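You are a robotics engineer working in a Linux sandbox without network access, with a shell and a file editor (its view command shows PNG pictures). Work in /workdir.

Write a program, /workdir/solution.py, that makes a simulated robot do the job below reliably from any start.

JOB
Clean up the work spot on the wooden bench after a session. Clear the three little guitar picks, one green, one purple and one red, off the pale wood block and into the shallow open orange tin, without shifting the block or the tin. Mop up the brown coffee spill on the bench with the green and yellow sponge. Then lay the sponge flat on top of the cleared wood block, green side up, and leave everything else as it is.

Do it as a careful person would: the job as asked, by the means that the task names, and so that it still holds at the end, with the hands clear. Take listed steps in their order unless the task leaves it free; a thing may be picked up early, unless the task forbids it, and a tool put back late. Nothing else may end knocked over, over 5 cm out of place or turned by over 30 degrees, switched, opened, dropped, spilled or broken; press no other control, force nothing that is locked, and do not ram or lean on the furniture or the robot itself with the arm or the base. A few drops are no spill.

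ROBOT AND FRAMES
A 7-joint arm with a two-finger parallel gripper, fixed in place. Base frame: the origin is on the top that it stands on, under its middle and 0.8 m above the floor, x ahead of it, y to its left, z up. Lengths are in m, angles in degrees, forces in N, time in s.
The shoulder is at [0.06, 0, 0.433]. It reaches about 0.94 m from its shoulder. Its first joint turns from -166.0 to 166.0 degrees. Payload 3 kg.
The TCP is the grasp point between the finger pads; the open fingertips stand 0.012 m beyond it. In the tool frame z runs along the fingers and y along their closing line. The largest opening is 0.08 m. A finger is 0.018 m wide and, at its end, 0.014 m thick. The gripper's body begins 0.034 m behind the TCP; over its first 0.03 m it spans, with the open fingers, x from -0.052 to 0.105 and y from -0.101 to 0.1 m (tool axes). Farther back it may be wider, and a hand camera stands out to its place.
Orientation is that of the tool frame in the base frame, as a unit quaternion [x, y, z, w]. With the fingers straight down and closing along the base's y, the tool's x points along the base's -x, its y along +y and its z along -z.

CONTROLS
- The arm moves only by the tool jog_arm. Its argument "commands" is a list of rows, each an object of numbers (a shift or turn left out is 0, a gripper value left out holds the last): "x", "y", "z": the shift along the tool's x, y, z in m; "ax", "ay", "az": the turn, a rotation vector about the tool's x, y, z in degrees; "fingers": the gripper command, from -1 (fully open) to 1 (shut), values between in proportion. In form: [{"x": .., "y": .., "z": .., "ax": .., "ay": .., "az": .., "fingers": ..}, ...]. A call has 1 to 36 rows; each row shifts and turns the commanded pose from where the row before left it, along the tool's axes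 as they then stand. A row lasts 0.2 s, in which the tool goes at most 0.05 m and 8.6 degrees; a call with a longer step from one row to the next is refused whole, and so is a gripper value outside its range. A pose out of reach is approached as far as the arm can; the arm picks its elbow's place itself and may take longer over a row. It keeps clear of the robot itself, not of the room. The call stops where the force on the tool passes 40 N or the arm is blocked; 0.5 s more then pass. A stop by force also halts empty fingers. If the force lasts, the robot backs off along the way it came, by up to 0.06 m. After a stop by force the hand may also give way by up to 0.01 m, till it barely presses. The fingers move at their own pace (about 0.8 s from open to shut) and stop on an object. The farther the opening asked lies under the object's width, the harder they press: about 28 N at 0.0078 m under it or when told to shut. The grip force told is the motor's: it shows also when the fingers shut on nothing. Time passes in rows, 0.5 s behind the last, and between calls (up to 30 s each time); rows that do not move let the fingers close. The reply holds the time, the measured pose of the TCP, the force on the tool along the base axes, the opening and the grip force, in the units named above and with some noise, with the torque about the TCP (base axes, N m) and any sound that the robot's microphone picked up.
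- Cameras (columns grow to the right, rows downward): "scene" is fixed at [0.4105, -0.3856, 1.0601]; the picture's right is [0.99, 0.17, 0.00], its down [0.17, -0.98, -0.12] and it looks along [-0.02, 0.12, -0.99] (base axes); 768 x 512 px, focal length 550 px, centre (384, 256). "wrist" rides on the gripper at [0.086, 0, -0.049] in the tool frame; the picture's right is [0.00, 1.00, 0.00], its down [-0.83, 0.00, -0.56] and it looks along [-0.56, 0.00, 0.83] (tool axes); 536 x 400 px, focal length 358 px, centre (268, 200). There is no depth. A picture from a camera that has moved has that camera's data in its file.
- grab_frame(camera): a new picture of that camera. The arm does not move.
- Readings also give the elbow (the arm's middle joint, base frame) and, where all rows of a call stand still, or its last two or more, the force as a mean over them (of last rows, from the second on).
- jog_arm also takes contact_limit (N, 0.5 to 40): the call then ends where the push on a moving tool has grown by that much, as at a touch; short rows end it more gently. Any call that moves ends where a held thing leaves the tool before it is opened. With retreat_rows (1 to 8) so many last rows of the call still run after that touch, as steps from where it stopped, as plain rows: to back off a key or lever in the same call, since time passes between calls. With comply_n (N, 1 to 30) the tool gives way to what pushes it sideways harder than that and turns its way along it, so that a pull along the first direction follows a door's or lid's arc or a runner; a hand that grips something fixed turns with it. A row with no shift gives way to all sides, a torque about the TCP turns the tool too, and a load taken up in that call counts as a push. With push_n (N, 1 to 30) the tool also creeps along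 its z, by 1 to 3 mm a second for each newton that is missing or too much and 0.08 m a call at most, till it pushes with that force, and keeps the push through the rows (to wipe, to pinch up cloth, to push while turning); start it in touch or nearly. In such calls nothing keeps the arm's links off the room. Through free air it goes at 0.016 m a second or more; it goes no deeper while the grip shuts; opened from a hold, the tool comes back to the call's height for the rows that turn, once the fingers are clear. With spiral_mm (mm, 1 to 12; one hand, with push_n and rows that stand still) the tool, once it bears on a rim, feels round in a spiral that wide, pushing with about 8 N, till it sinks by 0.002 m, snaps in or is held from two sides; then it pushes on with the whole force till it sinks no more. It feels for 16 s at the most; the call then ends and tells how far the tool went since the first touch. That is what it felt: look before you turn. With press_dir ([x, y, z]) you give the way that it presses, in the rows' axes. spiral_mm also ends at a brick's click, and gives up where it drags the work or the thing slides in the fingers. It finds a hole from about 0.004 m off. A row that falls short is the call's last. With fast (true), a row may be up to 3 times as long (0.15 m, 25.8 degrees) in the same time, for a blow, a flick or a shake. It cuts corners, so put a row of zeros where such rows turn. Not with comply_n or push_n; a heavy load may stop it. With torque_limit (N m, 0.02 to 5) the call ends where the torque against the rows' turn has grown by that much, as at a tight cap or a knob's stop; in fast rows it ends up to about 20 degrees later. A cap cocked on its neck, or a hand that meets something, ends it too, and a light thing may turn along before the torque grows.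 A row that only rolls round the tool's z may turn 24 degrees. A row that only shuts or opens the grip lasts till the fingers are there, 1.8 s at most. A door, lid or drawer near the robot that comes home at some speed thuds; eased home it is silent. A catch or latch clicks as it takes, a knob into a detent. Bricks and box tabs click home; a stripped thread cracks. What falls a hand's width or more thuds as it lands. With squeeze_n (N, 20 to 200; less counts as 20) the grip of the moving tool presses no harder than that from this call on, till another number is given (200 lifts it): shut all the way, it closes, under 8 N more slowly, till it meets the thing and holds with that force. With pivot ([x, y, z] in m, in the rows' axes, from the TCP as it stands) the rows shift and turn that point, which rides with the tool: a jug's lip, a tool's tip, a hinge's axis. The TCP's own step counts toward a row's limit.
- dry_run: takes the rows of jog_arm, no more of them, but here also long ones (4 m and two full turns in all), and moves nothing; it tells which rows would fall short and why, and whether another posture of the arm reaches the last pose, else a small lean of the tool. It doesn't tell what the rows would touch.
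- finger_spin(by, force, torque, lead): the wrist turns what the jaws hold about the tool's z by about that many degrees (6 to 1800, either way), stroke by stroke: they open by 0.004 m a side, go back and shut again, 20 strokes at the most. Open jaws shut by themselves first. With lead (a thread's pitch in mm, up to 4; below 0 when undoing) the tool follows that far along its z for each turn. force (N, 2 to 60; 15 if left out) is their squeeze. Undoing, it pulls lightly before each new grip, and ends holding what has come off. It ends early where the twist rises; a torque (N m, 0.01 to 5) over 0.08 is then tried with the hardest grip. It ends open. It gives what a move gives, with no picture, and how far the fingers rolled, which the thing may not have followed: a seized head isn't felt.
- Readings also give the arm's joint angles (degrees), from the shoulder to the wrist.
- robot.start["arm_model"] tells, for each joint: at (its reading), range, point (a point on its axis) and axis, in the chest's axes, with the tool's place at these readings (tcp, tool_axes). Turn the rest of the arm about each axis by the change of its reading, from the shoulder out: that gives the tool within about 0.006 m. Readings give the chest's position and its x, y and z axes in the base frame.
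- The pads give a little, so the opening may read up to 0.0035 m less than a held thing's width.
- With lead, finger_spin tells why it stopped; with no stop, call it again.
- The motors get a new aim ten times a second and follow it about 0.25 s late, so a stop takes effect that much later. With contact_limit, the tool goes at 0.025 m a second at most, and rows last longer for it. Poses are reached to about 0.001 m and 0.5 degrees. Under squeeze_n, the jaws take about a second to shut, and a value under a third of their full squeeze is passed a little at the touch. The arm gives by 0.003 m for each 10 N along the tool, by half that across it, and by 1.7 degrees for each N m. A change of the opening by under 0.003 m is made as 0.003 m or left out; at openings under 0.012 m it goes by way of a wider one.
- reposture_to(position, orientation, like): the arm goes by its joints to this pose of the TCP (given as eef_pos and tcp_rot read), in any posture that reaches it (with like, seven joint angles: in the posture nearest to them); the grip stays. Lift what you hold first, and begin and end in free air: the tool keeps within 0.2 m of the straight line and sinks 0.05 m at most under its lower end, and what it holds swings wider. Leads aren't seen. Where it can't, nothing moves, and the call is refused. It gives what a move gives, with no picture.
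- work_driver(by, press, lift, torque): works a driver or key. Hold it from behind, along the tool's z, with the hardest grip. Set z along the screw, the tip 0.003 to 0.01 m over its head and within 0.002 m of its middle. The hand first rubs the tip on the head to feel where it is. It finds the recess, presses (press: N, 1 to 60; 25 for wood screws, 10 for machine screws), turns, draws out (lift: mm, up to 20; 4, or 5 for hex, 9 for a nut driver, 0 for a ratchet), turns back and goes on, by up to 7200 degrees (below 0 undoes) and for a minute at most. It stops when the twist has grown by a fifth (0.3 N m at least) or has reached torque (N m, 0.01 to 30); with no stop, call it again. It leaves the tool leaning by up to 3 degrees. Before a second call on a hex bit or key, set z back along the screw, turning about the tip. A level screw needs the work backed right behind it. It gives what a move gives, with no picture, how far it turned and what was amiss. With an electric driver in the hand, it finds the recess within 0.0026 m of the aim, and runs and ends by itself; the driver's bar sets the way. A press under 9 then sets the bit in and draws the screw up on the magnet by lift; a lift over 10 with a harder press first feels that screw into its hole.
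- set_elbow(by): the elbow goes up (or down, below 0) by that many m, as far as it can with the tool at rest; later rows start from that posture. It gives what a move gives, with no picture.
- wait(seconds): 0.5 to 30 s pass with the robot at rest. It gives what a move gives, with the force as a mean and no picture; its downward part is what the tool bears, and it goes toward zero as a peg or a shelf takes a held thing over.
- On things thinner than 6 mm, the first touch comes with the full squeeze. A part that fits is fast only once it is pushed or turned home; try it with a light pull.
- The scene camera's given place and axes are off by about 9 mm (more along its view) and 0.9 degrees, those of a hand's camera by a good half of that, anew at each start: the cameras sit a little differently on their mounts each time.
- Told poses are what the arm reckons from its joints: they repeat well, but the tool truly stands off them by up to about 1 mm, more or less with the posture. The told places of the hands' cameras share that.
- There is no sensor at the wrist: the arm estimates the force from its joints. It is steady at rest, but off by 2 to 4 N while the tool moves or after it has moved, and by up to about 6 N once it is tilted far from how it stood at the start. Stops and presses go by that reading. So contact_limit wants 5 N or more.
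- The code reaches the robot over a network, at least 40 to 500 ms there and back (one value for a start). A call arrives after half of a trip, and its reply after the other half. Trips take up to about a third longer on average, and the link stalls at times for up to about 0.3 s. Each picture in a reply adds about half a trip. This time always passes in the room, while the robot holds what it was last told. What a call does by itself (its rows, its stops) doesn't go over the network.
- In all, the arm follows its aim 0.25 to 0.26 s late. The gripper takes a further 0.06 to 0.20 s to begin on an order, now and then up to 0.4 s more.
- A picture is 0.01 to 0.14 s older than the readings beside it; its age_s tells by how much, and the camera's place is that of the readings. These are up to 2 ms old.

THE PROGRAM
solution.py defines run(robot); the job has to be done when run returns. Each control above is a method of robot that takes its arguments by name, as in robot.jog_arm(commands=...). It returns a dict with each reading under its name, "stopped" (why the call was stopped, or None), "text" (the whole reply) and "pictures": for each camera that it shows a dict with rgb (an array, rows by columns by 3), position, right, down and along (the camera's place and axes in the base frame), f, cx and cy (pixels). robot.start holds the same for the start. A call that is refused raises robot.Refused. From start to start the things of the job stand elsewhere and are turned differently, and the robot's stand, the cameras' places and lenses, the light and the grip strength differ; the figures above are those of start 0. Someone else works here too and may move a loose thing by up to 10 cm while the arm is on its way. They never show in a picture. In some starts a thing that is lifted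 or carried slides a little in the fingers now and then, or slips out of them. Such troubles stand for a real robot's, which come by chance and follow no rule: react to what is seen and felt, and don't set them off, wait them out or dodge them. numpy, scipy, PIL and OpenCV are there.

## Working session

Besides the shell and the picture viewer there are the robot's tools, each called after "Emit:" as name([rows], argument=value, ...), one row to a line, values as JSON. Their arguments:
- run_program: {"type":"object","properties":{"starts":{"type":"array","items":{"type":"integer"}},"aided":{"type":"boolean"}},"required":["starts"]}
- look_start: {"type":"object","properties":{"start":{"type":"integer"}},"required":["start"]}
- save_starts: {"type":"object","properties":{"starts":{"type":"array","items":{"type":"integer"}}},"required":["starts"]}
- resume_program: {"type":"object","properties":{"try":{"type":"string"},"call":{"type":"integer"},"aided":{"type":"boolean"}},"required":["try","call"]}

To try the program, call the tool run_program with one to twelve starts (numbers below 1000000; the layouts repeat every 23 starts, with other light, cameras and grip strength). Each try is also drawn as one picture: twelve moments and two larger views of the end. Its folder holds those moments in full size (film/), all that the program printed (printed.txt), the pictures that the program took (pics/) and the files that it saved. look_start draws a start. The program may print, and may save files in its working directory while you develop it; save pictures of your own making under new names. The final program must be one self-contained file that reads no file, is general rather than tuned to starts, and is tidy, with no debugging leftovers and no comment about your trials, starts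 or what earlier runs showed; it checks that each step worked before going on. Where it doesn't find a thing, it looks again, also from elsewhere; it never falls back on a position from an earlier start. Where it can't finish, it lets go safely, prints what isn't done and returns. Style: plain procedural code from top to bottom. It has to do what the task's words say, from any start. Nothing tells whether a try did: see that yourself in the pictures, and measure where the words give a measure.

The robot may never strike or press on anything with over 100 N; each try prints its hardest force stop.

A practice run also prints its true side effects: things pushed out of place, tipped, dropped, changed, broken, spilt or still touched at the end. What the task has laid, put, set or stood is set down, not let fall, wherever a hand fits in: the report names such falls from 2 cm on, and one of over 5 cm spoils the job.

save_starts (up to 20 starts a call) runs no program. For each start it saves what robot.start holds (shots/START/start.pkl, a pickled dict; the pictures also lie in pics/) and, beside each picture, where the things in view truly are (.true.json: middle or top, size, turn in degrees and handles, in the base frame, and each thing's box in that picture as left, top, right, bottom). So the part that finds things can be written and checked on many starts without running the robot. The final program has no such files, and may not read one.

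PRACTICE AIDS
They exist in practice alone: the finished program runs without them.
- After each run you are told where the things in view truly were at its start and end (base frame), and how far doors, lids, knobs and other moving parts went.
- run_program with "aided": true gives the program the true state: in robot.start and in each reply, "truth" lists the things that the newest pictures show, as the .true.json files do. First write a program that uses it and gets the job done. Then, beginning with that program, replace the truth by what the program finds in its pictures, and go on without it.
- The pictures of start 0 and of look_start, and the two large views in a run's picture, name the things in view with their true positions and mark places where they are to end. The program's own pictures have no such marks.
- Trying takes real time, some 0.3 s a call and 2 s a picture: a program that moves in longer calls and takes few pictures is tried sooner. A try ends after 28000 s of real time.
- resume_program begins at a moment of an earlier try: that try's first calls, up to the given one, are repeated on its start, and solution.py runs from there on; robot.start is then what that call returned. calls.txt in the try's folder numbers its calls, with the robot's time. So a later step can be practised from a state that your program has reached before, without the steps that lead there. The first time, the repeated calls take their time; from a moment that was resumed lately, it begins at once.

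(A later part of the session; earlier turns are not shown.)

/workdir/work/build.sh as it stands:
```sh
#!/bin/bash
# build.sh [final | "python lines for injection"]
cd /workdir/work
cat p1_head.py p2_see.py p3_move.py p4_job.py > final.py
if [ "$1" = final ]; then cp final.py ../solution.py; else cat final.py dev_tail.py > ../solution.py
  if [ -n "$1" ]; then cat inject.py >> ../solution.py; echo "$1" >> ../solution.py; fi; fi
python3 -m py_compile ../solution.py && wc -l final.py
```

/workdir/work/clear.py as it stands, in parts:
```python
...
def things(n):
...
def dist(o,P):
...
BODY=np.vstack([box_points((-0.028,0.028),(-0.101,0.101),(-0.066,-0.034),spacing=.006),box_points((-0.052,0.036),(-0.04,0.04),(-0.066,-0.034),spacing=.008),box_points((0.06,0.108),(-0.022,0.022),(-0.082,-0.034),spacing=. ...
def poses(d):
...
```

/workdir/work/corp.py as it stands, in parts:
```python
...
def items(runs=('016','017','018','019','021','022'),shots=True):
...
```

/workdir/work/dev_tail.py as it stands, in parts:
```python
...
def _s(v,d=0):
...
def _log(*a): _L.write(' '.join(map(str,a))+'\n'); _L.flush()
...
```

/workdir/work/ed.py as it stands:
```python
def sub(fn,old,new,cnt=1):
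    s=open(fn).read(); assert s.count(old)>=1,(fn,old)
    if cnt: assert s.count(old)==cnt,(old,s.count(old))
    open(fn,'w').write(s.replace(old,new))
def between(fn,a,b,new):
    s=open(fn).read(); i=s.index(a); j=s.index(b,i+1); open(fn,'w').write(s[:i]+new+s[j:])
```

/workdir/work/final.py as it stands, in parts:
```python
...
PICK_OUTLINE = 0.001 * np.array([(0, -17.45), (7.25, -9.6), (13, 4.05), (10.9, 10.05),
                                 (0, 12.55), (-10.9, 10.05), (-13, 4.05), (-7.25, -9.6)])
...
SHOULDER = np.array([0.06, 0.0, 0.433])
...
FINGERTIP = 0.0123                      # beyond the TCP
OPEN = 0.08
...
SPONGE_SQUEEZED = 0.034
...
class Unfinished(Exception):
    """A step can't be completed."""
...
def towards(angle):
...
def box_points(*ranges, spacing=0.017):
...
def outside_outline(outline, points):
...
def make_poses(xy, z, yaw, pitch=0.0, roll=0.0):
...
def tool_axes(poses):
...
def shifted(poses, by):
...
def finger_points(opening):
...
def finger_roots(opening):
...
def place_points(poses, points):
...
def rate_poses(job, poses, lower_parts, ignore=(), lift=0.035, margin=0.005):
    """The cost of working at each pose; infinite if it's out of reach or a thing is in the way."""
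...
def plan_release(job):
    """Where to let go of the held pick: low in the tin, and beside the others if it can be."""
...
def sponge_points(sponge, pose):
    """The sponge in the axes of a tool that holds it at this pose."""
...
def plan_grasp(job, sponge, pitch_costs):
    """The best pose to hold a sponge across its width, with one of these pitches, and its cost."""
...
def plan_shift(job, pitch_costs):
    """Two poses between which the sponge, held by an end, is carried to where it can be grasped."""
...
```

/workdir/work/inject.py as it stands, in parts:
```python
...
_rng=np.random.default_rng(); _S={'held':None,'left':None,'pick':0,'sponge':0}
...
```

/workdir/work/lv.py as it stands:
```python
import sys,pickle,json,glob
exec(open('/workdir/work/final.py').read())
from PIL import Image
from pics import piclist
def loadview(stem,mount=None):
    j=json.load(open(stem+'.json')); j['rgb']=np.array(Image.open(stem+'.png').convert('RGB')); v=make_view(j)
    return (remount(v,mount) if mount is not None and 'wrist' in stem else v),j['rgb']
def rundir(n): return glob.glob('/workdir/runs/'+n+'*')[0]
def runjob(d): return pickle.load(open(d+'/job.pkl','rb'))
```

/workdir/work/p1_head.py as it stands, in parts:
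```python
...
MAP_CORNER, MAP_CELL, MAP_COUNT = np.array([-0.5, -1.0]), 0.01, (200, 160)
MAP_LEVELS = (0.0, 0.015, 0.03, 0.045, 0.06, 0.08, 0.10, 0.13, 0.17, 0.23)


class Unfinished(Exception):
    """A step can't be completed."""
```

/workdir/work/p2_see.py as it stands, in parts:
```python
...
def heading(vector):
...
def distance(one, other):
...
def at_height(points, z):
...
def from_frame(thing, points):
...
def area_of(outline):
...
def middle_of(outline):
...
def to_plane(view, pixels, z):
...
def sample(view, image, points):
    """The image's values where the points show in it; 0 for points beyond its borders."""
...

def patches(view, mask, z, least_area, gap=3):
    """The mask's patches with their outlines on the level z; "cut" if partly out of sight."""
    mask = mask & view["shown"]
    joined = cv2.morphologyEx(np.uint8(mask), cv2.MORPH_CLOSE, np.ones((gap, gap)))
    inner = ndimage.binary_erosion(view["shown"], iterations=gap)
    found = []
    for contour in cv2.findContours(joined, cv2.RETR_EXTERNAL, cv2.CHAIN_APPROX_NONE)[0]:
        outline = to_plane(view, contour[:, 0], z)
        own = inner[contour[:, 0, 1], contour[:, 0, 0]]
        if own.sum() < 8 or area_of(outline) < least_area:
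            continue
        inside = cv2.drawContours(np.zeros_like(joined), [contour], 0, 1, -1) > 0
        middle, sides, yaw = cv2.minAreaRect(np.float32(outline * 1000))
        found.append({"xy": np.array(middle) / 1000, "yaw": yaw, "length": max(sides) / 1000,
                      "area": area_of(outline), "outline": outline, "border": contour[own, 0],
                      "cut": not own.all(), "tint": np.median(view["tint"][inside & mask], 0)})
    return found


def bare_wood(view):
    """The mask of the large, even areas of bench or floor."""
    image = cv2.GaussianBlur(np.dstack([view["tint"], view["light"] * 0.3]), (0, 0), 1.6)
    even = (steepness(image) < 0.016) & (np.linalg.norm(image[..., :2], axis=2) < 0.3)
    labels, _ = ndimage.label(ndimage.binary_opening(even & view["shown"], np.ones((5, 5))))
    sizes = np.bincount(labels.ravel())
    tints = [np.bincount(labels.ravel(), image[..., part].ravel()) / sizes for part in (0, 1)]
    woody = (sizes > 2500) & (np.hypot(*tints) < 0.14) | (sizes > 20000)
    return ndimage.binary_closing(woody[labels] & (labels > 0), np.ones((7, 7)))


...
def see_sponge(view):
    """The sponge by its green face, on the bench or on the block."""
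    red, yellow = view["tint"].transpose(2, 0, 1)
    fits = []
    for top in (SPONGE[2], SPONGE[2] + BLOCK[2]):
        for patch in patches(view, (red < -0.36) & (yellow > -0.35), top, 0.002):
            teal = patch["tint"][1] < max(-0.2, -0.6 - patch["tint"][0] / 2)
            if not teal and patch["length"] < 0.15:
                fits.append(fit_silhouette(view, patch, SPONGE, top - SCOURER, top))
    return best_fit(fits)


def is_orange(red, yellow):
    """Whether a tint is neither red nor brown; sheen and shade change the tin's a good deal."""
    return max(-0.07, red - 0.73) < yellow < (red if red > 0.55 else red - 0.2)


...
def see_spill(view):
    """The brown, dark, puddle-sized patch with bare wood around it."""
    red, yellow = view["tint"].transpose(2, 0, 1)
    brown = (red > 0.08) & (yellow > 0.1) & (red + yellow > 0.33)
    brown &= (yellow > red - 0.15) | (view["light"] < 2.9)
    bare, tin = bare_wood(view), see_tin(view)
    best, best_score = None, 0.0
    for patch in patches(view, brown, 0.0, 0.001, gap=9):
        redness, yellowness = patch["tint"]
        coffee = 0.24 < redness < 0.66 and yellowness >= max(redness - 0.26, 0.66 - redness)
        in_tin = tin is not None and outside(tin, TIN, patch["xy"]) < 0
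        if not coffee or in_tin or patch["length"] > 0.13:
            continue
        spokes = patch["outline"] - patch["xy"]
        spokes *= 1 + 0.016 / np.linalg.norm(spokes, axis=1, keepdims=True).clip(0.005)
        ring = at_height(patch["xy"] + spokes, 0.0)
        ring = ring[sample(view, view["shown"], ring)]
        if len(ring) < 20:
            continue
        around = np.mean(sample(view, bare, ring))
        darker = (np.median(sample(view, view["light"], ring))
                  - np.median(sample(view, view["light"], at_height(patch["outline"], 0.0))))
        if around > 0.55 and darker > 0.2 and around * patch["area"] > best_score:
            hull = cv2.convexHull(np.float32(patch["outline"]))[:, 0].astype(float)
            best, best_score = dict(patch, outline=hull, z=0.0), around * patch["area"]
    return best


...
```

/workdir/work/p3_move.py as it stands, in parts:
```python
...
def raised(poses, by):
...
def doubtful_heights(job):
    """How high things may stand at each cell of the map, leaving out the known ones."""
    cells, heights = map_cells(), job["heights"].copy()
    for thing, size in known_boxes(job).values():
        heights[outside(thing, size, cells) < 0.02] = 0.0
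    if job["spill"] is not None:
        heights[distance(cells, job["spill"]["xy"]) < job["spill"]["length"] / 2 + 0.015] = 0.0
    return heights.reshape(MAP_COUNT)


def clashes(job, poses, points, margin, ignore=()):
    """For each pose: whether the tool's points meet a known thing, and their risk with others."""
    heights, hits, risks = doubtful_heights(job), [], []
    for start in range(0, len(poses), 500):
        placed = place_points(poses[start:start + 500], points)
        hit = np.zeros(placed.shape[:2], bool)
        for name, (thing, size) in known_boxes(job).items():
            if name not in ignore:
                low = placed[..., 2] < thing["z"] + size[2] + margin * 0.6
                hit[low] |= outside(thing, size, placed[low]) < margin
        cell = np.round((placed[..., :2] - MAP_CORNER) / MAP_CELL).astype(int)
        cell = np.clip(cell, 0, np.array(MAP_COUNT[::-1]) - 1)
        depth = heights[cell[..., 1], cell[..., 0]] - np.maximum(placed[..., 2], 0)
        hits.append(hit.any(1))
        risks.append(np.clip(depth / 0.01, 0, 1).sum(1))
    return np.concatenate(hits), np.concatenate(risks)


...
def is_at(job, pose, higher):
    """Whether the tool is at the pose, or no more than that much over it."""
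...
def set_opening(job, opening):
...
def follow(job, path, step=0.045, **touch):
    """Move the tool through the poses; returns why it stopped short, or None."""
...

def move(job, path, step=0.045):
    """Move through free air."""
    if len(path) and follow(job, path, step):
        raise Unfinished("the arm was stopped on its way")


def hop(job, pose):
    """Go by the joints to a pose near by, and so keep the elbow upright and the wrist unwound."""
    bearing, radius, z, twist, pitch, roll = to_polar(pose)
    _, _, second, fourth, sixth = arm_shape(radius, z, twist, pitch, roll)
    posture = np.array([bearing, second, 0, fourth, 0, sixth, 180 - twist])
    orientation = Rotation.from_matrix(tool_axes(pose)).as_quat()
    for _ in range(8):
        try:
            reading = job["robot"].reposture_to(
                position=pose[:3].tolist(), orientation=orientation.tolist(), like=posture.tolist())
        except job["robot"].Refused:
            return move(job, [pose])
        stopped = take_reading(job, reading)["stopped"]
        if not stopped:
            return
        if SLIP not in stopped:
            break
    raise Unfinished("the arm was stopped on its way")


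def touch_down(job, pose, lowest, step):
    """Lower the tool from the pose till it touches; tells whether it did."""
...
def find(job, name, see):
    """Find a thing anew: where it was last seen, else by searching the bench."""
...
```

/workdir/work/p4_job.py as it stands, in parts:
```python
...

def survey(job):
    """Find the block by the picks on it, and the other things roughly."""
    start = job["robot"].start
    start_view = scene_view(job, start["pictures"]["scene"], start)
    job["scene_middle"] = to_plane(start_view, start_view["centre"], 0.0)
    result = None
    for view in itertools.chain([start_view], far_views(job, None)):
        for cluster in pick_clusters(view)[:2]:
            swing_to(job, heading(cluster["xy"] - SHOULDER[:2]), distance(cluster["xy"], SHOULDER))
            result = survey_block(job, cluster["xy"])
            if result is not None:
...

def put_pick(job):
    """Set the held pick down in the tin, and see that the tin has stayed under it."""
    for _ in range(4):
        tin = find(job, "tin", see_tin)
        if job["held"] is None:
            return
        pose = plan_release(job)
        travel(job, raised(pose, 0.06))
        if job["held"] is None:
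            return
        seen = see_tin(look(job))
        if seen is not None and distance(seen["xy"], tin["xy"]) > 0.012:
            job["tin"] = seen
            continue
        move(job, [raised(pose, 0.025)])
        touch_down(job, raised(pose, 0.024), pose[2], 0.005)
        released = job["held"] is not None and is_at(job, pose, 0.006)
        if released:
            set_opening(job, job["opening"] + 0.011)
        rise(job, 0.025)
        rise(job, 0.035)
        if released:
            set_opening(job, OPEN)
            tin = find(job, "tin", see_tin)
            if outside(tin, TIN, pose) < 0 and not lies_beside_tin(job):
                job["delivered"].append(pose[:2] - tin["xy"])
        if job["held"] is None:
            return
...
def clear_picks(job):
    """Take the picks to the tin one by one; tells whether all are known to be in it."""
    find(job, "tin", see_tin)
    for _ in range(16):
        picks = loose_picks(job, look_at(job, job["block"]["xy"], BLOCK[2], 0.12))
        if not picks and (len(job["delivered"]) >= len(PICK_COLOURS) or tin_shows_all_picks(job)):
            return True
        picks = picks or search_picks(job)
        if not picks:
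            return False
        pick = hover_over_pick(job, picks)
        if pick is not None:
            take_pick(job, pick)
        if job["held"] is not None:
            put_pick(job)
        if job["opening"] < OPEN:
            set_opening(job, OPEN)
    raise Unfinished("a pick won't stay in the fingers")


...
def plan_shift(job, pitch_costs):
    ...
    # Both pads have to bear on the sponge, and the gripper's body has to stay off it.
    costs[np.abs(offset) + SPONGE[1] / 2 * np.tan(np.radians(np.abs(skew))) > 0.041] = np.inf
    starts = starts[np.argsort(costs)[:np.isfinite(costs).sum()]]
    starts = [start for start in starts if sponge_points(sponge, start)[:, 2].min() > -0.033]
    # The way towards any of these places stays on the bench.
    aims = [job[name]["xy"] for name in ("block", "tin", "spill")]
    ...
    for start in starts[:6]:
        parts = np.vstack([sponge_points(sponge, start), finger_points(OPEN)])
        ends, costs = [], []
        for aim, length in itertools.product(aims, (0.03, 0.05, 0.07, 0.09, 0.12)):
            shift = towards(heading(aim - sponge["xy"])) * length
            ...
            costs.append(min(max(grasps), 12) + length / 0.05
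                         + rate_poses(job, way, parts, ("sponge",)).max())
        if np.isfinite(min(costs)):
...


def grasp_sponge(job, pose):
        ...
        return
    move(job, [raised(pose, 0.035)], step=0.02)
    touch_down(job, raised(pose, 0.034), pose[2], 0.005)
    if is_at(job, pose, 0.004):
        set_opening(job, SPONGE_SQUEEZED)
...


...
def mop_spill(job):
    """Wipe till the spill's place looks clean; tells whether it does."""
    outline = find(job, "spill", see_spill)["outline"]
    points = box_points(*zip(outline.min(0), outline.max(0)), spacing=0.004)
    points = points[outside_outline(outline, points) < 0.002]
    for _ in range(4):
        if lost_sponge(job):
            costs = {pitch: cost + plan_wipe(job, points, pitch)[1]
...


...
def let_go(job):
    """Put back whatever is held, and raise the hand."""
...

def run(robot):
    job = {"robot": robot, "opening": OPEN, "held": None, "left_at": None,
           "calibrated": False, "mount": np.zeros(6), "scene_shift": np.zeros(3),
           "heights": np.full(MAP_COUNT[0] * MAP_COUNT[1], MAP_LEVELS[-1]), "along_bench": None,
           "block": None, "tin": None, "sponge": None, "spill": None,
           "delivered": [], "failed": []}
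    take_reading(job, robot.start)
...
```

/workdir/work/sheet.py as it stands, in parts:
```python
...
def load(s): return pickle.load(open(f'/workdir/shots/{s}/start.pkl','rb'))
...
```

View /workdir/work/o.png

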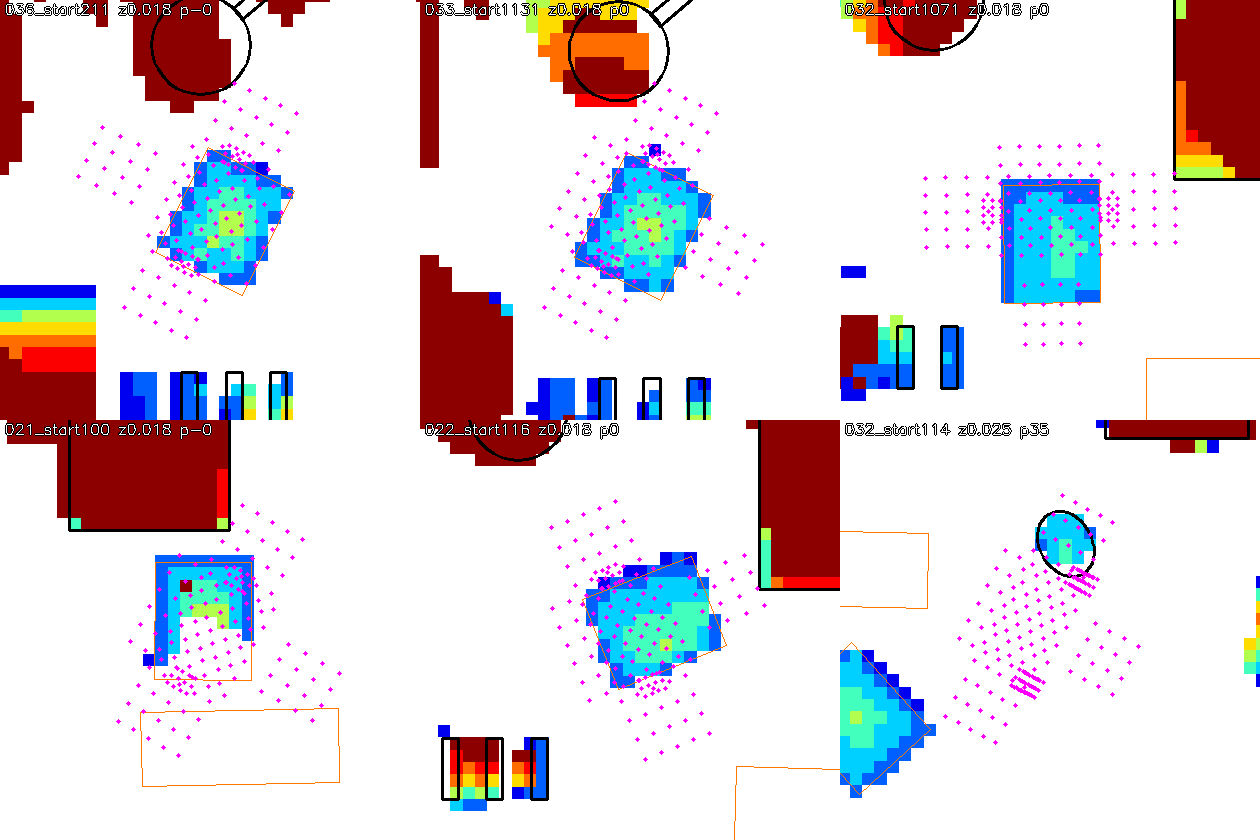

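```bash
cd /workdir/work; python3 - <<'E'
from ed import *
# colour against the surroundings
between('p2_see.py','def patches(view','def bare_wood','''def ring_around(view, outline, gap, z):
    """The points in sight that lie on the level z, by the gap outside an outline."""
    spokes = outline - middle_of(outline)
    spokes /= np.linalg.norm(spokes, axis=1, keepdims=True).clip(0.005)
    ring = at_height(outline + gap * spokes, z)
    return ring[sample(view, view["shown"], ring)]


def patches(view, mask, z, least_area, gap=3):
    """The mask's patches with their outlines on the level z; "cut" if partly out of sight."""
    mask = mask & view["shown"]
    joined = cv2.morphologyEx(np.uint8(mask), cv2.MORPH_CLOSE, np.ones((gap, gap)))
    inner = ndimage.binary_erosion(view["shown"], iterations=gap)
    found = []
    for contour in cv2.findContours(joined, cv2.RETR_EXTERNAL, cv2.CHAIN_APPROX_NONE)[0]:
        outline = to_plane(view, contour[:, 0], z)
        own = inner[contour[:, 0, 1], contour[:, 0, 0]]
        if own.sum() < 8 or area_of(outline) < least_area:
            continue
        inside = cv2.drawContours(np.zeros_like(joined), [contour], 0, 1, -1) > 0
        # The light's colour changes along the bench, so a tint is taken against what is around.
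        around = sample(view, view["tint"], ring_around(view, outline, 0.025, z))
        around = np.vstack([around[np.linalg.norm(around, axis=1) < 0.6], (0, 0)])
        tint = np.median(view["tint"][inside & mask], 0) - np.median(around, 0)
        middle, sides, yaw = cv2.minAreaRect(np.float32(outline * 1000))
        found.append({"xy": np.array(middle) / 1000, "yaw": yaw, "length": max(sides) / 1000,
                      "area": area_of(outline), "outline": outline, "border": contour[own, 0],
                      "cut": not own.all(), "tint": tint})
    return found


''')
sub('p2_see.py','''            teal = patch["tint"][1] < max(-0.2, -0.6 - patch["tint"][0] / 2)
''','''            teal = patch["tint"][1] < -0.1
''')
sub('p2_see.py','max(-0.07, red - 0.73)','max(-0.085, red - 0.73)')
sub('p2_see.py','''        spokes = patch["outline"] - patch["xy"]
        spokes *= 1 + 0.016 / np.linalg.norm(spokes, axis=1, keepdims=True).clip(0.005)
        ring = at_height(patch["xy"] + spokes, 0.0)
        ring = ring[sample(view, view["shown"], ring)]
''','''        ring = ring_around(view, patch["outline"], 0.016, 0.0)
''')
# berth
sub('p3_move.py','''    """How high things may stand at each cell of the map, leaving out the known ones."""''','''    """How high things may stand at each cell of the map and near it, leaving out the known ones."""''')
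sub('p3_move.py','''    return heights.reshape(MAP_COUNT)
''','''    heights = heights.reshape(MAP_COUNT)
    return np.dstack([heights, ndimage.maximum_filter(heights, 2 * job["berth"] + 1)])
''')
sub('p3_move.py','''        depth = heights[cell[..., 1], cell[..., 0]] - np.maximum(placed[..., 2], 0)
        hits.append(hit.any(1))
        risks.append(np.clip(depth / 0.01, 0, 1).sum(1))
''','''        depth = heights[cell[..., 1], cell[..., 0]] - np.maximum(placed[..., 2:], 0)
        hits.append(hit.any(1))
        risks.append(np.clip(depth / 0.01, 0, 1).sum((1, 2)))
''')
sub('p4_job.py','''"along_bench": None,
           "block": None, "tin": None, "sponge": None, "spill": None,
''','''"berth": BERTH,
           "along_bench": None, "block": None, "tin": None, "sponge": None, "spill": None,
''')
sub('p1_head.py','''MAP_LEVELS = (0.0, 0.015, 0.03, 0.045, 0.06, 0.08, 0.10, 0.13, 0.17, 0.23)
''','''MAP_LEVELS = (0.0, 0.015, 0.03, 0.045, 0.06, 0.08, 0.10, 0.13, 0.17, 0.23)
BERTH = 2                               # cells of the map to keep free around other things
''')
E
./build.sh; cp c1.pkl c1_old.pkl; (time python3 t_c1.py) 2>&1 | tail -4; python3 t_c2.py; python3 - <<'E'
exec(open('/workdir/work/corp.py').read())
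I,A=pickle.load(open('c1_old.pkl','rb')); J,B=pickle.load(open('c1.pkl','rb')); print(len(I),len(J))
old={i['stem']:a for i,a in zip(I,A)}
for j,b in zip(J,B):
    a=old.get(j['stem'])
    if a:
        for k in('tin','sponge','spill'):
            if (a[k] is None)!=(b[k] is None) or a[k] and distance(a[k]['xy'],b[k]['xy'])>.01: print(j['tag'],k,'op',j['op'],a[k] and a[k]['xy'].round(2),b[k] and b[k]['xy'].round(2),(a[k] or b[k])['cut'],'used' if 'see_'+k in j['log'] else '')
E
```

```text
1665 final.py

real	3m24.938s
user	6m26.561s
sys	0m13.425s
26 14 534
2076 2076
1005w spill op 0.08 None [ 0.75 -0.27] True 
1019w sponge op 0.08 [ 0.9  -0.03] None True 
1121w spill op 0.08 None [0.65 0.04] True 
016_17#47 sponge op 0.08 [0.27 0.07] None True 
017_55#24 spill op 0.0801 None [0.37 0.28] True 
017_57#97 spill op 0.0236 None [0.24 0.26] True 
018_62#107 spill op 0.0799 None [ 0.4 -0.1] True 
019_24#210 spill op 0.08 None [0.32 0.28] True 
021_101#36 spill op 0.08 None [0.37 0.27] True 
022_114#138 sponge op 0.0799 [0.91 0.07] None True 
```

View /workdir/work/o.png

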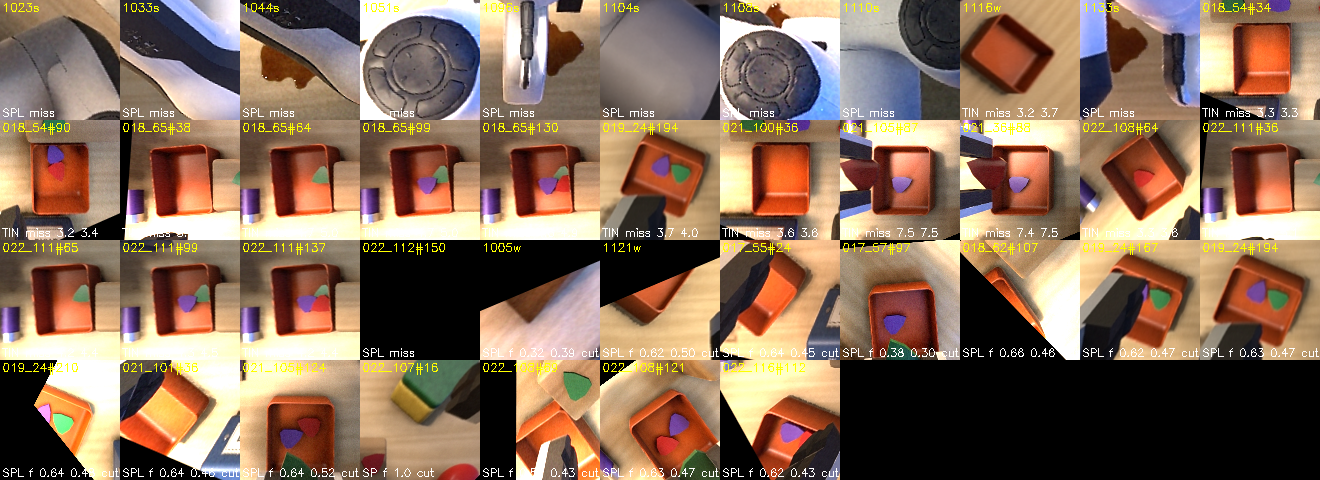

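```bash
cd /workdir/work; python3 - <<'E'
from ed import *
sub('p2_see.py','0.24 < redness < 0.66 and','0.24 < redness < 0.62 and')
E
./build.sh; cat > t_b1.py <<'E'
exec(open('clear.py').read().split("if __name__")[0])
from multiprocessing import Pool
cv2.setNumThreads(1)
def f(d):
    job=runjob(d); n=int(d.split('start')[1])%23; O=things(n); out=[]
    if job['tin'] is None or job['block'] is None: return d,[]
    rng=np.random.default_rng(1)
    job['sponge']=None; job['opening']=.021
    pk={'xy':np.zeros(2),'yaw':113.}; p0=make_poses((0,0),FINGERTIP,0.)
    job['held']={'points':(at_height(from_frame(pk,PICK_OUTLINE),0.)-p0[:3])@tool_axes(p0)}
    for berth in(0,2):
        job['berth']=berth; res=[]; rng=np.random.default_rng(1)
        for k in range(6):
            if k%3==0: job['delivered']=[]
            job['pose']=make_poses(job['tin']['xy'],.13,heading(job['tin']['xy']-SHOULDER[:2])+rng.uniform(90,360))
            p=plan_release(job); job['delivered'].append(p[:2]-job['tin']['xy'])
            P=place_points(p[None],BODY)[0]; c=min((dist(o,P),o[0]) for o in O)
            res.append((c[0],c[1],p[2],p[4],p[5]))
        out.append(res)
    return d,out
D=[d for r in('032','033','036','022') for d in sorted(glob.glob('/workdir/runs/%s*'%r)) if os.path.exists(d+'/job.pkl')]
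with Pool(2) as p:
    for d,out in sorted(p.map(f,D),key=lambda r:int(r[0].split('start')[1])%23):
        print(d.split('/')[-1].ljust(14),'L%-2d'%(int(d.split('start')[1])%23),' | '.join('%3.0f %-7s z%.0f p%2.0f r%2.0f'%(min(r)[0]*1000,min(r)[1][:7],max(x[2] for x in r)*1000,max(abs(x[3]) for x in r),max(abs(x[4]) for x in r)) for r in out))
E
time python3 t_b1.py
```

```text
1665 final.py
032_start1127  L0   39 recharg z18 p 0 r 0 |  39 recharg z18 p 0 r 0
033_start1081  L0   39 recharg z18 p 0 r 0 |  40 recharg z18 p 0 r 0
022_start115   L0   39 recharg z18 p 0 r 0 |  39 recharg z18 p 0 r 0
022_start116   L1    3 backup  z18 p 0 r 0 |  23 backup  z18 p 0 r 0
033_start1129  L2   25 mug     z18 p 0 r 0 |  29 mug     z18 p 0 r 0
022_start117   L2   24 mug     z18 p 0 r 0 |  29 mug     z18 p 0 r 0
032_start1084  L3   39 recharg z18 p 0 r 0 |  39 recharg z18 p 0 r 0
032_start1107  L3   39 recharg z18 p 0 r 0 |  39 recharg z18 p 0 r 0
022_start118   L3   39 recharg z18 p 0 r 0 |  36 recharg z21 p12 r 0
033_start1131  L4    3 mug     z18 p 0 r 0 |  23 mug     z18 p 0 r 0
036_start211   L4    4 mug     z18 p 0 r 0 |  28 mug     z21 p15 r 0
032_start1040  L5   71 recharg z21 p12 r 0 |  71 recharg z21 p12 r 0
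032_start1132  L5   65 recharg z21 p12 r 0 |  65 recharg z21 p12 r 0
033_start1017  L5   66 recharg z21 p12 r 0 |  66 recharg z21 p12 r 0
033_start1063  L5   65 recharg z21 p12 r 0 |  65 recharg z21 p12 r 0
033_start1133  L6   27 backup  z18 p 0 r 0 |  27 backup  z18 p 0 r 0
033_start1137  L10  42 recharg z18 p 0 r 0 |  42 recharg z18 p 0 r 0
032_start1115  L11 124 backup  z18 p 0 r 0 | 124 backup  z18 p 0 r 0
033_start1047  L12  39 recharg z18 p 0 r 0 |  39 recharg z18 p 0 r 0
033_start1139  L12  39 recharg z18 p 0 r 0 |  41 recharg z18 p 0 r 0
032_start1071  L13   3 backup  z18 p 0 r 0 |  23 backup  z18 p 0 r 0
032_start1004  L15  39 recharg z18 p 0 r 0 |  39 recharg z18 p 0 r 0
022_start107   L15  39 recharg z18 p 0 r 0 |  39 recharg z18 p 0 r 0
036_start200   L16  38 backup  z18 p 0 r 0 |  38 backup  z18 p 0 r 0
022_start108   L16  38 backup  z18 p 0 r 0 |  38 backup  z18 p 0 r 0
032_start1121  L17  49 recharg z18 p 0 r 0 |  49 recharg z18 p 0 r 0
022_start109   L17  49 recharg z18 p 0 r 0 |  49 recharg z18 p 0 r 0
022_start110   L18  17 mug     z21 p12 r 0 |  17 mug     z21 p12 r 0
022_start111   L19  39 recharg z18 p 0 r 0 |  48 recharg z18 p 0 r 0
032_start1101  L20  28 backup  z18 p 0 r 0 |  28 backup  z18 p 0 r 0
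032_start112   L20  29 backup  z18 p 0 r 0 |  29 backup  z18 p 0 r 0
033_start1124  L20  28 backup  z18 p 0 r 0 |  28 backup  z18 p 0 r 0
022_start112   L20  27 backup  z18 p 0 r 0 |  27 backup  z18 p 0 r 0
033_start1056  L21   4 backup  z18 p 0 r 0 |  25 backup  z28 p12 r 0
022_start113   L21   3 backup  z18 p 0 r 0 |  15 backup  z18 p 0 r 0
032_start114   L22 103 egg     z18 p 0 r 0 | 103 egg     z18 p 0 r 0
033_start1103  L22 104 egg     z18 p 0 r 0 | 104 egg     z18 p 0 r 0
022_start114   L22 103 egg     z18 p 0 r 0 | 103 egg     z18 p 0 r 0
real	1m13.541s
user	2m9.998s
sys	0m8.479s
```

```bash
cd /workdir/work; cat > t_b2.py <<'E'
exec(open('clear.py').read().split("if __name__")[0])
from multiprocessing import Pool
cv2.setNumThreads(1)
def f(d):
    L=open(d+'/log.txt').read(); m=re.search(r'see_sponge  -> \{xy:(\[.*?\]),yaw:(\S+?),.*\n  = grasp (\{.*?\}).*\n>> shift_sponge',L)
    if not m: return None
    job=runjob(d); n=int(d.split('start')[1])%23; O=things(n); out=[]
    job['held']=None; job['opening']=OPEN; pc=eval(m[3]); calls=int(re.findall(r'#(\d+)',L[:m.start()])[-1])
    job['pose']=[p for p in poses(d) if p[0]<=calls][-1][1]
    for berth in(0,2):
        job['sponge']=sp={'xy':np.array(eval(m[1])),'yaw':float(m[2]),'z':0.}; job['berth']=berth
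        s,e=plan_shift(job,pc); parts=np.vstack([sponge_points(sp,s),finger_points(OPEN),finger_roots(OPEN),BODY])
        c=min((dist(o,P),o[0]) for P in place_points(np.linspace(s,e,10),parts) for o in O)
        job['pose2']=e; g,cost=plan_grasp(job,dict(sp,xy=sp['xy']+e[:2]-s[:2]),pc)
        c2=min((dist(o,place_points(g[None],np.vstack([finger_points(OPEN),finger_roots(OPEN),BODY]))[0]),o[0]) for o in O)
        out.append('p%.0f r%.0f by %s clr %.0f %s; grasp p%.0f %.1f clr %.0f'%(s[4],s[5],(e-s)[:2].round(3),c[0]*1000,c[1][:6],g[4],cost,c2[0]*1000))
    return d.split('/')[-1]+' L%d '%n+' | '.join(out)
D=[d for r in('02','03') for d in sorted(glob.glob('/workdir/runs/%s*'%r)) if os.path.exists(d+'/job.pkl')]
with Pool(2) as p:
    for r in p.map(f,D):
        if r: print(r)
E
time python3 t_b2.py
```

```text
multiprocessing.pool.RemoteTraceback: 
"""
Traceback (most recent call last):
  File "/workdir/work/t_b2.py", line 12, in f
    s,e=plan_shift(job,pc); parts=np.vstack([sponge_points(sp,s),finger_points(OPEN),finger_roots(OPEN),BODY])
        ~~~~~~~~~~^^^^^^^^
  File "<string>", line 1430, in plan_shift
Unfinished: the hand can't get at the sponge
"""

The above exception was the direct cause of the following exception:

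Traceback (most recent call last):
  File "/workdir/work/t_b2.py", line 20, in <module>
    for r in p.map(f,D):
             ~~~~~^^^^^
Unfinished: the hand can't get at the sponge

real	0m23.913s
user	0m42.540s
sys	0m0.255s
```

```bash
cd /workdir/work; python3 - <<'E'
s=open('t_b2.py').read()
s=s.replace("        s,e=plan_shift(job,pc); parts","        try: s,e=plan_shift(job,pc)\n        except Unfinished: out.append('NONE %s'%sp); continue\n        parts")
open('t_b2.py','w').write(s)
E
time python3 t_b2.py
```

```text
021_start102 L10 p0 r0 by [0.043 0.025] clr 130 egg; grasp p0 0.0 clr 162 | p0 r0 by [0.043 0.025] clr 130 egg; grasp p0 0.0 clr 162
022_start115 L0 p15 r8 by [-0.045  0.023] clr 42 egg; grasp p0 0.2 clr 44 | p15 r8 by [-0.045  0.023] clr 42 egg; grasp p0 0.2 clr 44
022_start117 L2 p-15 r0 by [-0.066  0.025] clr 48 egg; grasp p0 0.6 clr 62 | p-15 r0 by [-0.066  0.025] clr 48 egg; grasp p0 0.6 clr 62
032_start1004 L15 p-15 r8 by [-0.065 -0.027] clr 54 egg; grasp p0 0.4 clr 83 | p-15 r8 by [-0.065 -0.027] clr 54 egg; grasp p0 0.4 clr 83
032_start1127 L0 p15 r8 by [-0.045  0.023] clr 42 egg; grasp p0 0.2 clr 44 | p25 r8 by [-0.045  0.023] clr 57 egg; grasp p0 0.2 clr 44
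032_start114 L22 p35 r-8 by [-0.117 -0.028] clr -12 egg; grasp p0 0.4 clr 22 | p35 r-14 by [-0.116 -0.032] clr -6 egg; grasp p0 1.0 clr 26
033_start1047 L12 NONE {'xy': array([ 0.2354, -0.3312]), 'yaw': 133.6, 'z': 0.0} | NONE {'xy': array([ 0.2354, -0.3312]), 'yaw': 133.6, 'z': 0.0}
033_start1081 L0 p15 r8 by [-0.044  0.023] clr 44 egg; grasp p0 0.6 clr 46 | p15 r8 by [-0.044  0.023] clr 49 egg; grasp p0 0.6 clr 46
033_start1103 L22 p35 r-8 by [-0.117 -0.028] clr -11 egg; grasp p0 0.4 clr 22 | p25 r-14 by [-0.067 -0.019] clr 4 egg; grasp p15 2.8 clr 18
033_start1129 L2 p-15 r0 by [-0.069 -0.009] clr 54 egg; grasp p0 0.4 clr 85 | p-15 r0 by [-0.069 -0.009] clr 54 egg; grasp p0 0.4 clr 85
033_start1137 L10 p0 r0 by [0.043 0.026] clr 130 egg; grasp p0 0.1 clr 164 | p0 r0 by [0.043 0.026] clr 130 egg; grasp p0 0.1 clr 164
034_start1081 L0 p15 r8 by [-0.044  0.023] clr 44 egg; grasp p0 0.7 clr 46 | p15 r14 by [-0.044  0.023] clr 46 egg; grasp p0 0.7 clr 46
034_start1137 L10 p0 r0 by [0.043 0.026] clr 130 egg; grasp p0 0.0 clr 164 | p0 r0 by [0.043 0.026] clr 130 egg; grasp p0 0.0 clr 164
real	0m25.310s
user	0m47.950s
sys	0m0.306s
```

```bash
cd /workdir/work; python3 - <<'E'
from ed import *
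sub('p4_job.py','''                         + rate_poses(job, way, parts, ("sponge",)).max())''','''                         + 3 * rate_poses(job, way, parts, ("sponge",)).max())''')
sub('p4_job.py','''        parts = np.vstack([sponge_points(sponge, start), finger_points(OPEN)])
''','''        parts = np.vstack([sponge_points(sponge, start), finger_points(OPEN), finger_roots(OPEN)])
''')
E
./build.sh; python3 t_b2.py | cut -d'|' -f2 | paste <(python3 - <<'E'
print('\n'.join('102 115 117 1004 1127 114 1047 1081 1103 1129 1137 1081 1137'.split()))
E
) -
```

```text
1665 final.py
102	 p0 r0 by [0.043 0.025] clr 130 egg; grasp p0 0.0 clr 162
115	 p15 r8 by [-0.045  0.023] clr 42 egg; grasp p0 0.2 clr 44
117	 p-15 r0 by [-0.066  0.025] clr 48 egg; grasp p0 0.6 clr 62
1004	 p-15 r8 by [-0.065 -0.027] clr 54 egg; grasp p0 0.4 clr 83
1127	 p25 r8 by [-0.045  0.023] clr 57 egg; grasp p0 0.2 clr 44
114	 p35 r-14 by [-0.067 -0.019] clr -6 egg; grasp p15 2.4 clr 19
1047	 NONE {'xy': array([ 0.2354, -0.3312]), 'yaw': 133.6, 'z': 0.0}
1081	 p15 r8 by [-0.044  0.023] clr 49 egg; grasp p0 0.6 clr 46
1103	 p25 r-14 by [-0.067 -0.019] clr 4 egg; grasp p15 2.8 clr 18
1129	 p-15 r0 by [-0.069 -0.009] clr 54 egg; grasp p0 0.4 clr 85
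1137	 p0 r0 by [0.043 0.026] clr 130 egg; grasp p0 0.1 clr 164
1081	 p15 r14 by [-0.044  0.023] clr 46 egg; grasp p0 0.7 clr 46
1137	 p0 r0 by [0.043 0.026] clr 130 egg; grasp p0 0.0 clr 164
```

```bash
cd /workdir/work; python3 - <<'E'
from ed import *
between('p4_job.py','''    starts = starts[np.argsort(costs)[:np.isfinite(costs).sum()]]''','def grasp_sponge','''    usable = [index for index in np.argsort(costs)[:np.isfinite(costs).sum()]
              if sponge_points(sponge, starts[index])[:, 2].min() > -0.033]
    # The way towards any of these places stays on the bench.
    aims = [job[name]["xy"] for name in ("block", "tin", "spill")]
    aims += [(one + other) / 2 for one, other in itertools.combinations(aims, 2)]
    shifts, shift_costs = [], []
    for aim, length in itertools.product(aims, (0.03, 0.05, 0.07, 0.09, 0.12)):
        way = towards(heading(aim - sponge["xy"]))
        grasps = [plan_grasp(job, dict(sponge, xy=sponge["xy"] + way * along), pitch_costs)[1]
                  for along in (length - 0.015, length)]
        shifts.append(way * length)
        shift_costs.append(min(max(grasps), 12) + length / 0.05)
    best, best_cost = None, np.inf
    for start, cost in zip(starts[usable[:20]], costs[usable[:20]]):
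        parts = np.vstack([sponge_points(sponge, start), finger_points(OPEN), finger_roots(OPEN)])
        ways = np.array([np.linspace(start, shifted(start, shift), 7)[1:] for shift in shifts])
        risks = rate_poses(job, ways.reshape(-1, 6), parts, ("sponge",)).reshape(len(ways), -1)
        totals = cost + 3 * risks.max(1) + shift_costs
        if totals.min() < best_cost:
            best, best_cost = (start, ways[np.argmin(totals), -1]), totals.min()
    if best is None:
        raise Unfinished("the hand can't get at the sponge")
    return best


''')
E
./build.sh; time python3 t_b2.py | cut -d'|' -f2 | paste <(python3 - <<'E'
print('\n'.join('102 115 117 1004 1127 114 1047 1081 1103 1129 1137 1081 1137'.split()))
E
) -
```

```text
1669 final.py
102	 p0 r0 by [0.043 0.025] clr 130 egg; grasp p0 0.0 clr 162
115	 p15 r8 by [-0.045  0.023] clr 42 egg; grasp p0 0.2 clr 44
117	 p-15 r0 by [-0.066  0.025] clr 48 egg; grasp p0 0.6 clr 62
1004	 p-15 r8 by [-0.05  -0.005] clr 57 egg; grasp p0 0.4 clr 60
1127	 p25 r8 by [-0.045  0.023] clr 57 egg; grasp p0 0.2 clr 44
114	 p25 r-14 by [-0.067 -0.019] clr 3 egg; grasp p15 2.4 clr 19
1047	 NONE {'xy': array([ 0.2354, -0.3312]), 'yaw': 133.6, 'z': 0.0}
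1081	 p15 r8 by [-0.044  0.023] clr 49 egg; grasp p0 0.6 clr 46
1103	 p25 r-14 by [-0.067 -0.019] clr 4 egg; grasp p15 2.8 clr 18
1129	 p-15 r0 by [-0.069 -0.009] clr 54 egg; grasp p0 0.4 clr 85
1137	 p0 r0 by [0.043 0.026] clr 130 egg; grasp p0 0.1 clr 164
1081	 p15 r14 by [-0.044  0.023] clr 46 egg; grasp p0 0.7 clr 46
1137	 p0 r0 by [0.043 0.026] clr 130 egg; grasp p0 0.0 clr 164
real	0m23.888s
user	0m42.244s
sys	0m0.717s
```

```bash
cd /workdir/work; python3 - <<'E'
from ed import *
sub('p1_head.py','''    """A step can't be completed."""
''','''    """A step can't be completed."""


class Blocked(Unfinished):
    """The arm has met something on its way."""
''')
between('p3_move.py','def move(job, path','def hop(','''def give_way(job, start):
    """Go back to where a stopped move began, and keep a wider berth from now on."""
    follow(job, [start], step=0.025)
    job["berth"] += 1
    raise Blocked("the arm was stopped on its way")


def move(job, path, step=0.045):
    """Move through free air."""
    start = job["pose"]
    if len(path) and follow(job, path, step):
        give_way(job, start)


''')
sub('p3_move.py','''    orientation = Rotation.from_matrix(tool_axes(pose)).as_quat()
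''','''    start, orientation = job["pose"], Rotation.from_matrix(tool_axes(pose)).as_quat()
''')
sub('p3_move.py','''            break
    raise Unfinished("the arm was stopped on its way")
''','''            break
    give_way(job, start)
''')
sub('p4_job.py','''        move(job, [raised(pose, 0.025)])
        touch_down(job, raised(pose, 0.024), pose[2], 0.005)
        released = job["held"] is not None and is_at(job, pose, 0.006)
        if released:
            set_opening(job, job["opening"] + 0.011)
''','''        touch_down(job, raised(pose, 0.059), pose[2], 0.005)
        released = job["held"] is not None and is_at(job, pose, 0.006)
        if released:
            set_opening(job, job["opening"] + 0.011)
        elif job["held"] is not None:
            job["berth"] += 1
''')
sub('p4_job.py','''    move(job, [raised(pose, 0.035)], step=0.02)
    touch_down(job, raised(pose, 0.034), pose[2], 0.005)
''','''    touch_down(job, raised(pose, 0.069), pose[2], 0.005)
''')
sub('p4_job.py','''    for _ in range(16):
        picks = loose_picks''','''    for _ in range(16):
        if job["opening"] < OPEN:
            set_opening(job, OPEN)
        picks = loose_picks''')
sub('p4_job.py','''            put_pick(job)
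        if job["opening"] < OPEN:
            set_opening(job, OPEN)
''','''            put_pick(job)
''')
sub('p4_job.py','''    outline = find(job, "spill", see_spill)["outline"]
    points = box_points(*zip(outline.min(0), outline.max(0)), spacing=0.004)
    points = points[outside_outline(outline, points) < 0.002]
    for _ in range(4):
''','''    if job["stain"] is None:
        outline = find(job, "spill", see_spill)["outline"]
        points = box_points(*zip(outline.min(0), outline.max(0)), spacing=0.004)
        job["stain"] = points[outside_outline(outline, points) < 0.002]
    points = job["stain"]
    for _ in range(4):
''')
sub('p4_job.py','''def run(robot):''','''def attempt(job, step):
    """Carry out a step, beginning it anew with empty hands where the arm meets something."""
    for _ in range(3):
        try:
            return step(job)
        except Blocked:
            let_go(job)
    return step(job)


def run(robot):''')
sub('p4_job.py','''           "delivered": [], "failed": []}''','''           "stain": None, "delivered": [], "failed": []}''')
sub('p4_job.py','''        survey(job)
        for name, step in steps.items():
            if step(job):''','''        attempt(job, survey)
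        for name, step in steps.items():
            if attempt(job, step):''')
E
./build.sh; cat inject.py; sed -n '/^def let_go/,$p' p4_job.py
```

```text
1693 final.py


# ---- dev only: drops and wrong beliefs, to exercise the recovery
_rng=np.random.default_rng(); _S={'held':None,'left':None,'pick':0,'sponge':0}
_get=_R.__getattr__
def _ga(s,n):
    g=_get(s,n)
    def h(**k):
        job=_JOB.get('job')
        if job and n!='grab_frame' and job['held'] is not None:
            kind='sponge' if len(job['held']['points'])>20 else 'pick'
            if job['held'] is not _S['held']:
                _S['held']=job['held']; _S['left']=int(_rng.integers(*WHEN[kind])) if _S[kind]<DROPS[kind] else None
            if _S['left'] is not None:
                _S['left']-=1
                if _S['left']<=0 and job['pose'][2]>.04:
                    _S['left']=None; _S[kind]+=1; _log('INJECT drop',kind,_s(job['pose']))
                    f=lambda o:[{'fingers':float(1-2*o/OPEN)}]
                    s._r.jog_arm(commands=f(min(OPEN,job['opening']+(.012 if kind=='pick' else .04)))); s._r.jog_arm(commands=f(job['opening']))
        return g(**k)
    return h
_R.__getattr__=_ga
def _fool(name,what,nth=1):
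    f=globals()[name]; c=[0]
    def g(job,*a,**k):
        c[0]+=1
        if c[0]==nth and job[what] is not None:
            d=towards(_rng.uniform(0,360))*_rng.uniform(.05,.1); job[what]=dict(job[what],xy=job[what]['xy']+d,yaw=job[what]['yaw']+_rng.uniform(-20,20)); _log('INJECT fool',what,_s(d))
        return f(job,*a,**k)
    globals()[name]=g
def _force_search():
    global clear_picks
    f=clear_picks
    def clear_picks(job):
        r=f(job); _log('FORCED SEARCH')
        spots=[job['block']['xy']+(.02,.01),job['block']['xy'],job['tin']['xy']][1:]
        views=[look_at(job,s,0.,.2,twists=[t]) for t,s in itertools.product((180,275,95,360),spots)]
        _log('FORCED RESULT',_s(find_upright_pick(job,views))); return r
def let_go(job):
    """Put back whatever is held, and raise the hand."""
    if job["held"] is not None:
        pose = job["held"]["from"]
        travel(job, raised(pose, 0.03))
        if touch_down(job, raised(pose, 0.029), pose[2] - 0.004, 0.004) or is_at(job, pose, 0.004):
            set_opening(job, min(OPEN, job["opening"] + 0.04))
    for height in (0.06, 0.2):
        if job["pose"][2] < height:
            rise(job, height - job["pose"][2])


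def attempt(job, step):
    """Carry out a step, beginning it anew with empty hands where the arm meets something."""
    for _ in range(3):
        try:
            return step(job)
        except Blocked:
            let_go(job)
    return step(job)


def run(robot):
    job = {"robot": robot, "opening": OPEN, "held": None, "left_at": None,
           "calibrated": False, "mount": np.zeros(6), "scene_shift": np.zeros(3),
           "heights": np.full(MAP_COUNT[0] * MAP_COUNT[1], MAP_LEVELS[-1]), "berth": BERTH,
           "along_bench": None, "block": None, "tin": None, "sponge": None, "spill": None,
           "stain": None, "delivered": [], "failed": []}
    take_reading(job, robot.start)
    steps = {"putting all picks into the tin": clear_picks, "mopping up the spill": mop_spill,
             "laying the sponge on the block": lay_sponge}
    undone = list(steps)
    try:
        attempt(job, survey)
        for name, step in steps.items():
            if attempt(job, step):
                undone.remove(name)
    except (Unfinished, robot.Refused) as trouble:
        print(f"Stopped, as {trouble}.")
    try:
        let_go(job)
    except (Unfinished, robot.Refused) as trouble:
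        print(f"The hand couldn't be drawn back, as {trouble}.")
    print("Not done, or not seen to be: " + "; ".join(undone) + "." if undone else "All done.")
```

```bash
cd /workdir/work; python3 - <<'E'
from ed import *
sub('p4_job.py','''            set_opening(job, min(OPEN, job["opening"] + 0.04))
''','''            set_opening(job, job["opening"] + (0.008 if job["opening"] < SPONGE_SQUEEZED else 0.04))
''')
open('inject.py','a').write('''
def _bumps(p,most):
    global follow
    f=follow; c=[0]
    def follow(job,path,step=0.045,**touch):
        if not touch and sys._getframe(1).f_code.co_name=='move' and c[0]<most and _rng.random()<p*(2 if job['held'] is not None else 1):
            c[0]+=1; _log('INJECT bump',_s(job['pose']),'held' if job['held'] is not None else '')
            f(job,path[:(len(path)+1)//2],step); return 'stopped in row 1: force'
        return f(job,path,step,**touch)
import sys
''')
E
./build.sh "DROPS=dict(pick=0,sponge=0); _bumps(.025,3)"; cat summ.py | head -40
```

```text
1693 final.py
import sys,re,glob,pickle,ast
import numpy as np
for d in sorted(sum((glob.glob('../runs/%s*'%a) for a in sys.argv[1:]),[])):
    try: L=open(d+'/log.txt').read().split('\n')
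    except Exception: continue
    ev=[]; picks=[]; tin=None; sp=None; first={}; last={}; n=0; wz=[]; fmax=0
    for l in L:
        m=re.match(r'#(\d+)',l)
        if m: n=int(m.group(1))
        if l.startswith('>> '):
            k=l[3:]; c={'take_pick':'P','hover_over_pick':'h','shift_sponge':'SHIFT','grasp_sponge':'G','wipe':'W','find_block':'B','set_sponge_down':'D','search_picks':'SEARCH','tip_over':'TIP','tin_shows_all_picks':'COUNT'}.get(k)
            if c: ev.append(c)
        if l.startswith('INJECT'): ev.append('!%s-%s@%d'%(*l.split()[1:3],n))
        if 'REFUSED' in l: ev.append('REF@%d'%n)
        if 'held thing left' in l: ev.append(('slip' if float(re.search(r' g ([\d.]+)',l).group(1))<2 else 'shift')+'@%d'%n)
        if 'SHORT' in l: ev.append('SHORT@%d'%n)
        if 'blocked' in l: ev.append('BLOCKED@%d'%n)
        if 'Traceback' in l: ev.append('CRASH')
        if '= fit_b' in l: ev.append('(%.1f)'%float(re.search(r'score:([-\d.]+)',l).group(1)))
        if '= see_stain' in l:
            a=float(l.split('->')[1].split()[0])
            if a: ev.append('st%.0f'%(a*1e6))
            if 'clean' in l: ev.append('c'+l.split()[-3][1:]+'/'+l.split()[-1][1:])
        if re.search(r'= see_(tin|sponge|spill)  -> None',l) and any(e=='h' for e in ev): ev.append('no'+l.split()[1][4:7]+'@%d'%n)
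        if ' push' in l: wz.append(float(re.search(r'\[[^\]]*, ([-\d.]+)\]',l).group(1)))
        if ' PIC ' in l:
            T=ast.literal_eval(l[l.index('['):])
            g=[c for name,c,yaw in T if name=='guitar']
            if len(g)==3: picks=g
            for name,c,yaw in T:
                if name=='orange': tin=(c,yaw)
                if name=='sponge': sp=c
                first.setdefault(name,c)
                if name in('wood b','orange'):
                    if name in last and np.hypot(*(np.array(c[:2])-last[name]))>.0045: ev.append('MOVED-%s%.0fmm@%d'%(name[:2],1000*np.hypot(*(np.array(c[:2])-last[name])),n))
                    last[name]=np.array(c[:2])
        m=re.search(r"\['(.*)'\]$",l)
        if m and not m.group(1).startswith('mean force') and 'PIC' not in l: ev.append('<%s>@%d'%(m.group(1)[:50],n))
    if picks and tin:
        a=np.radians(tin[1] or 0); R=np.array([[np.cos(a),-np.sin(a)],[np.sin(a),np.cos(a)]])
```

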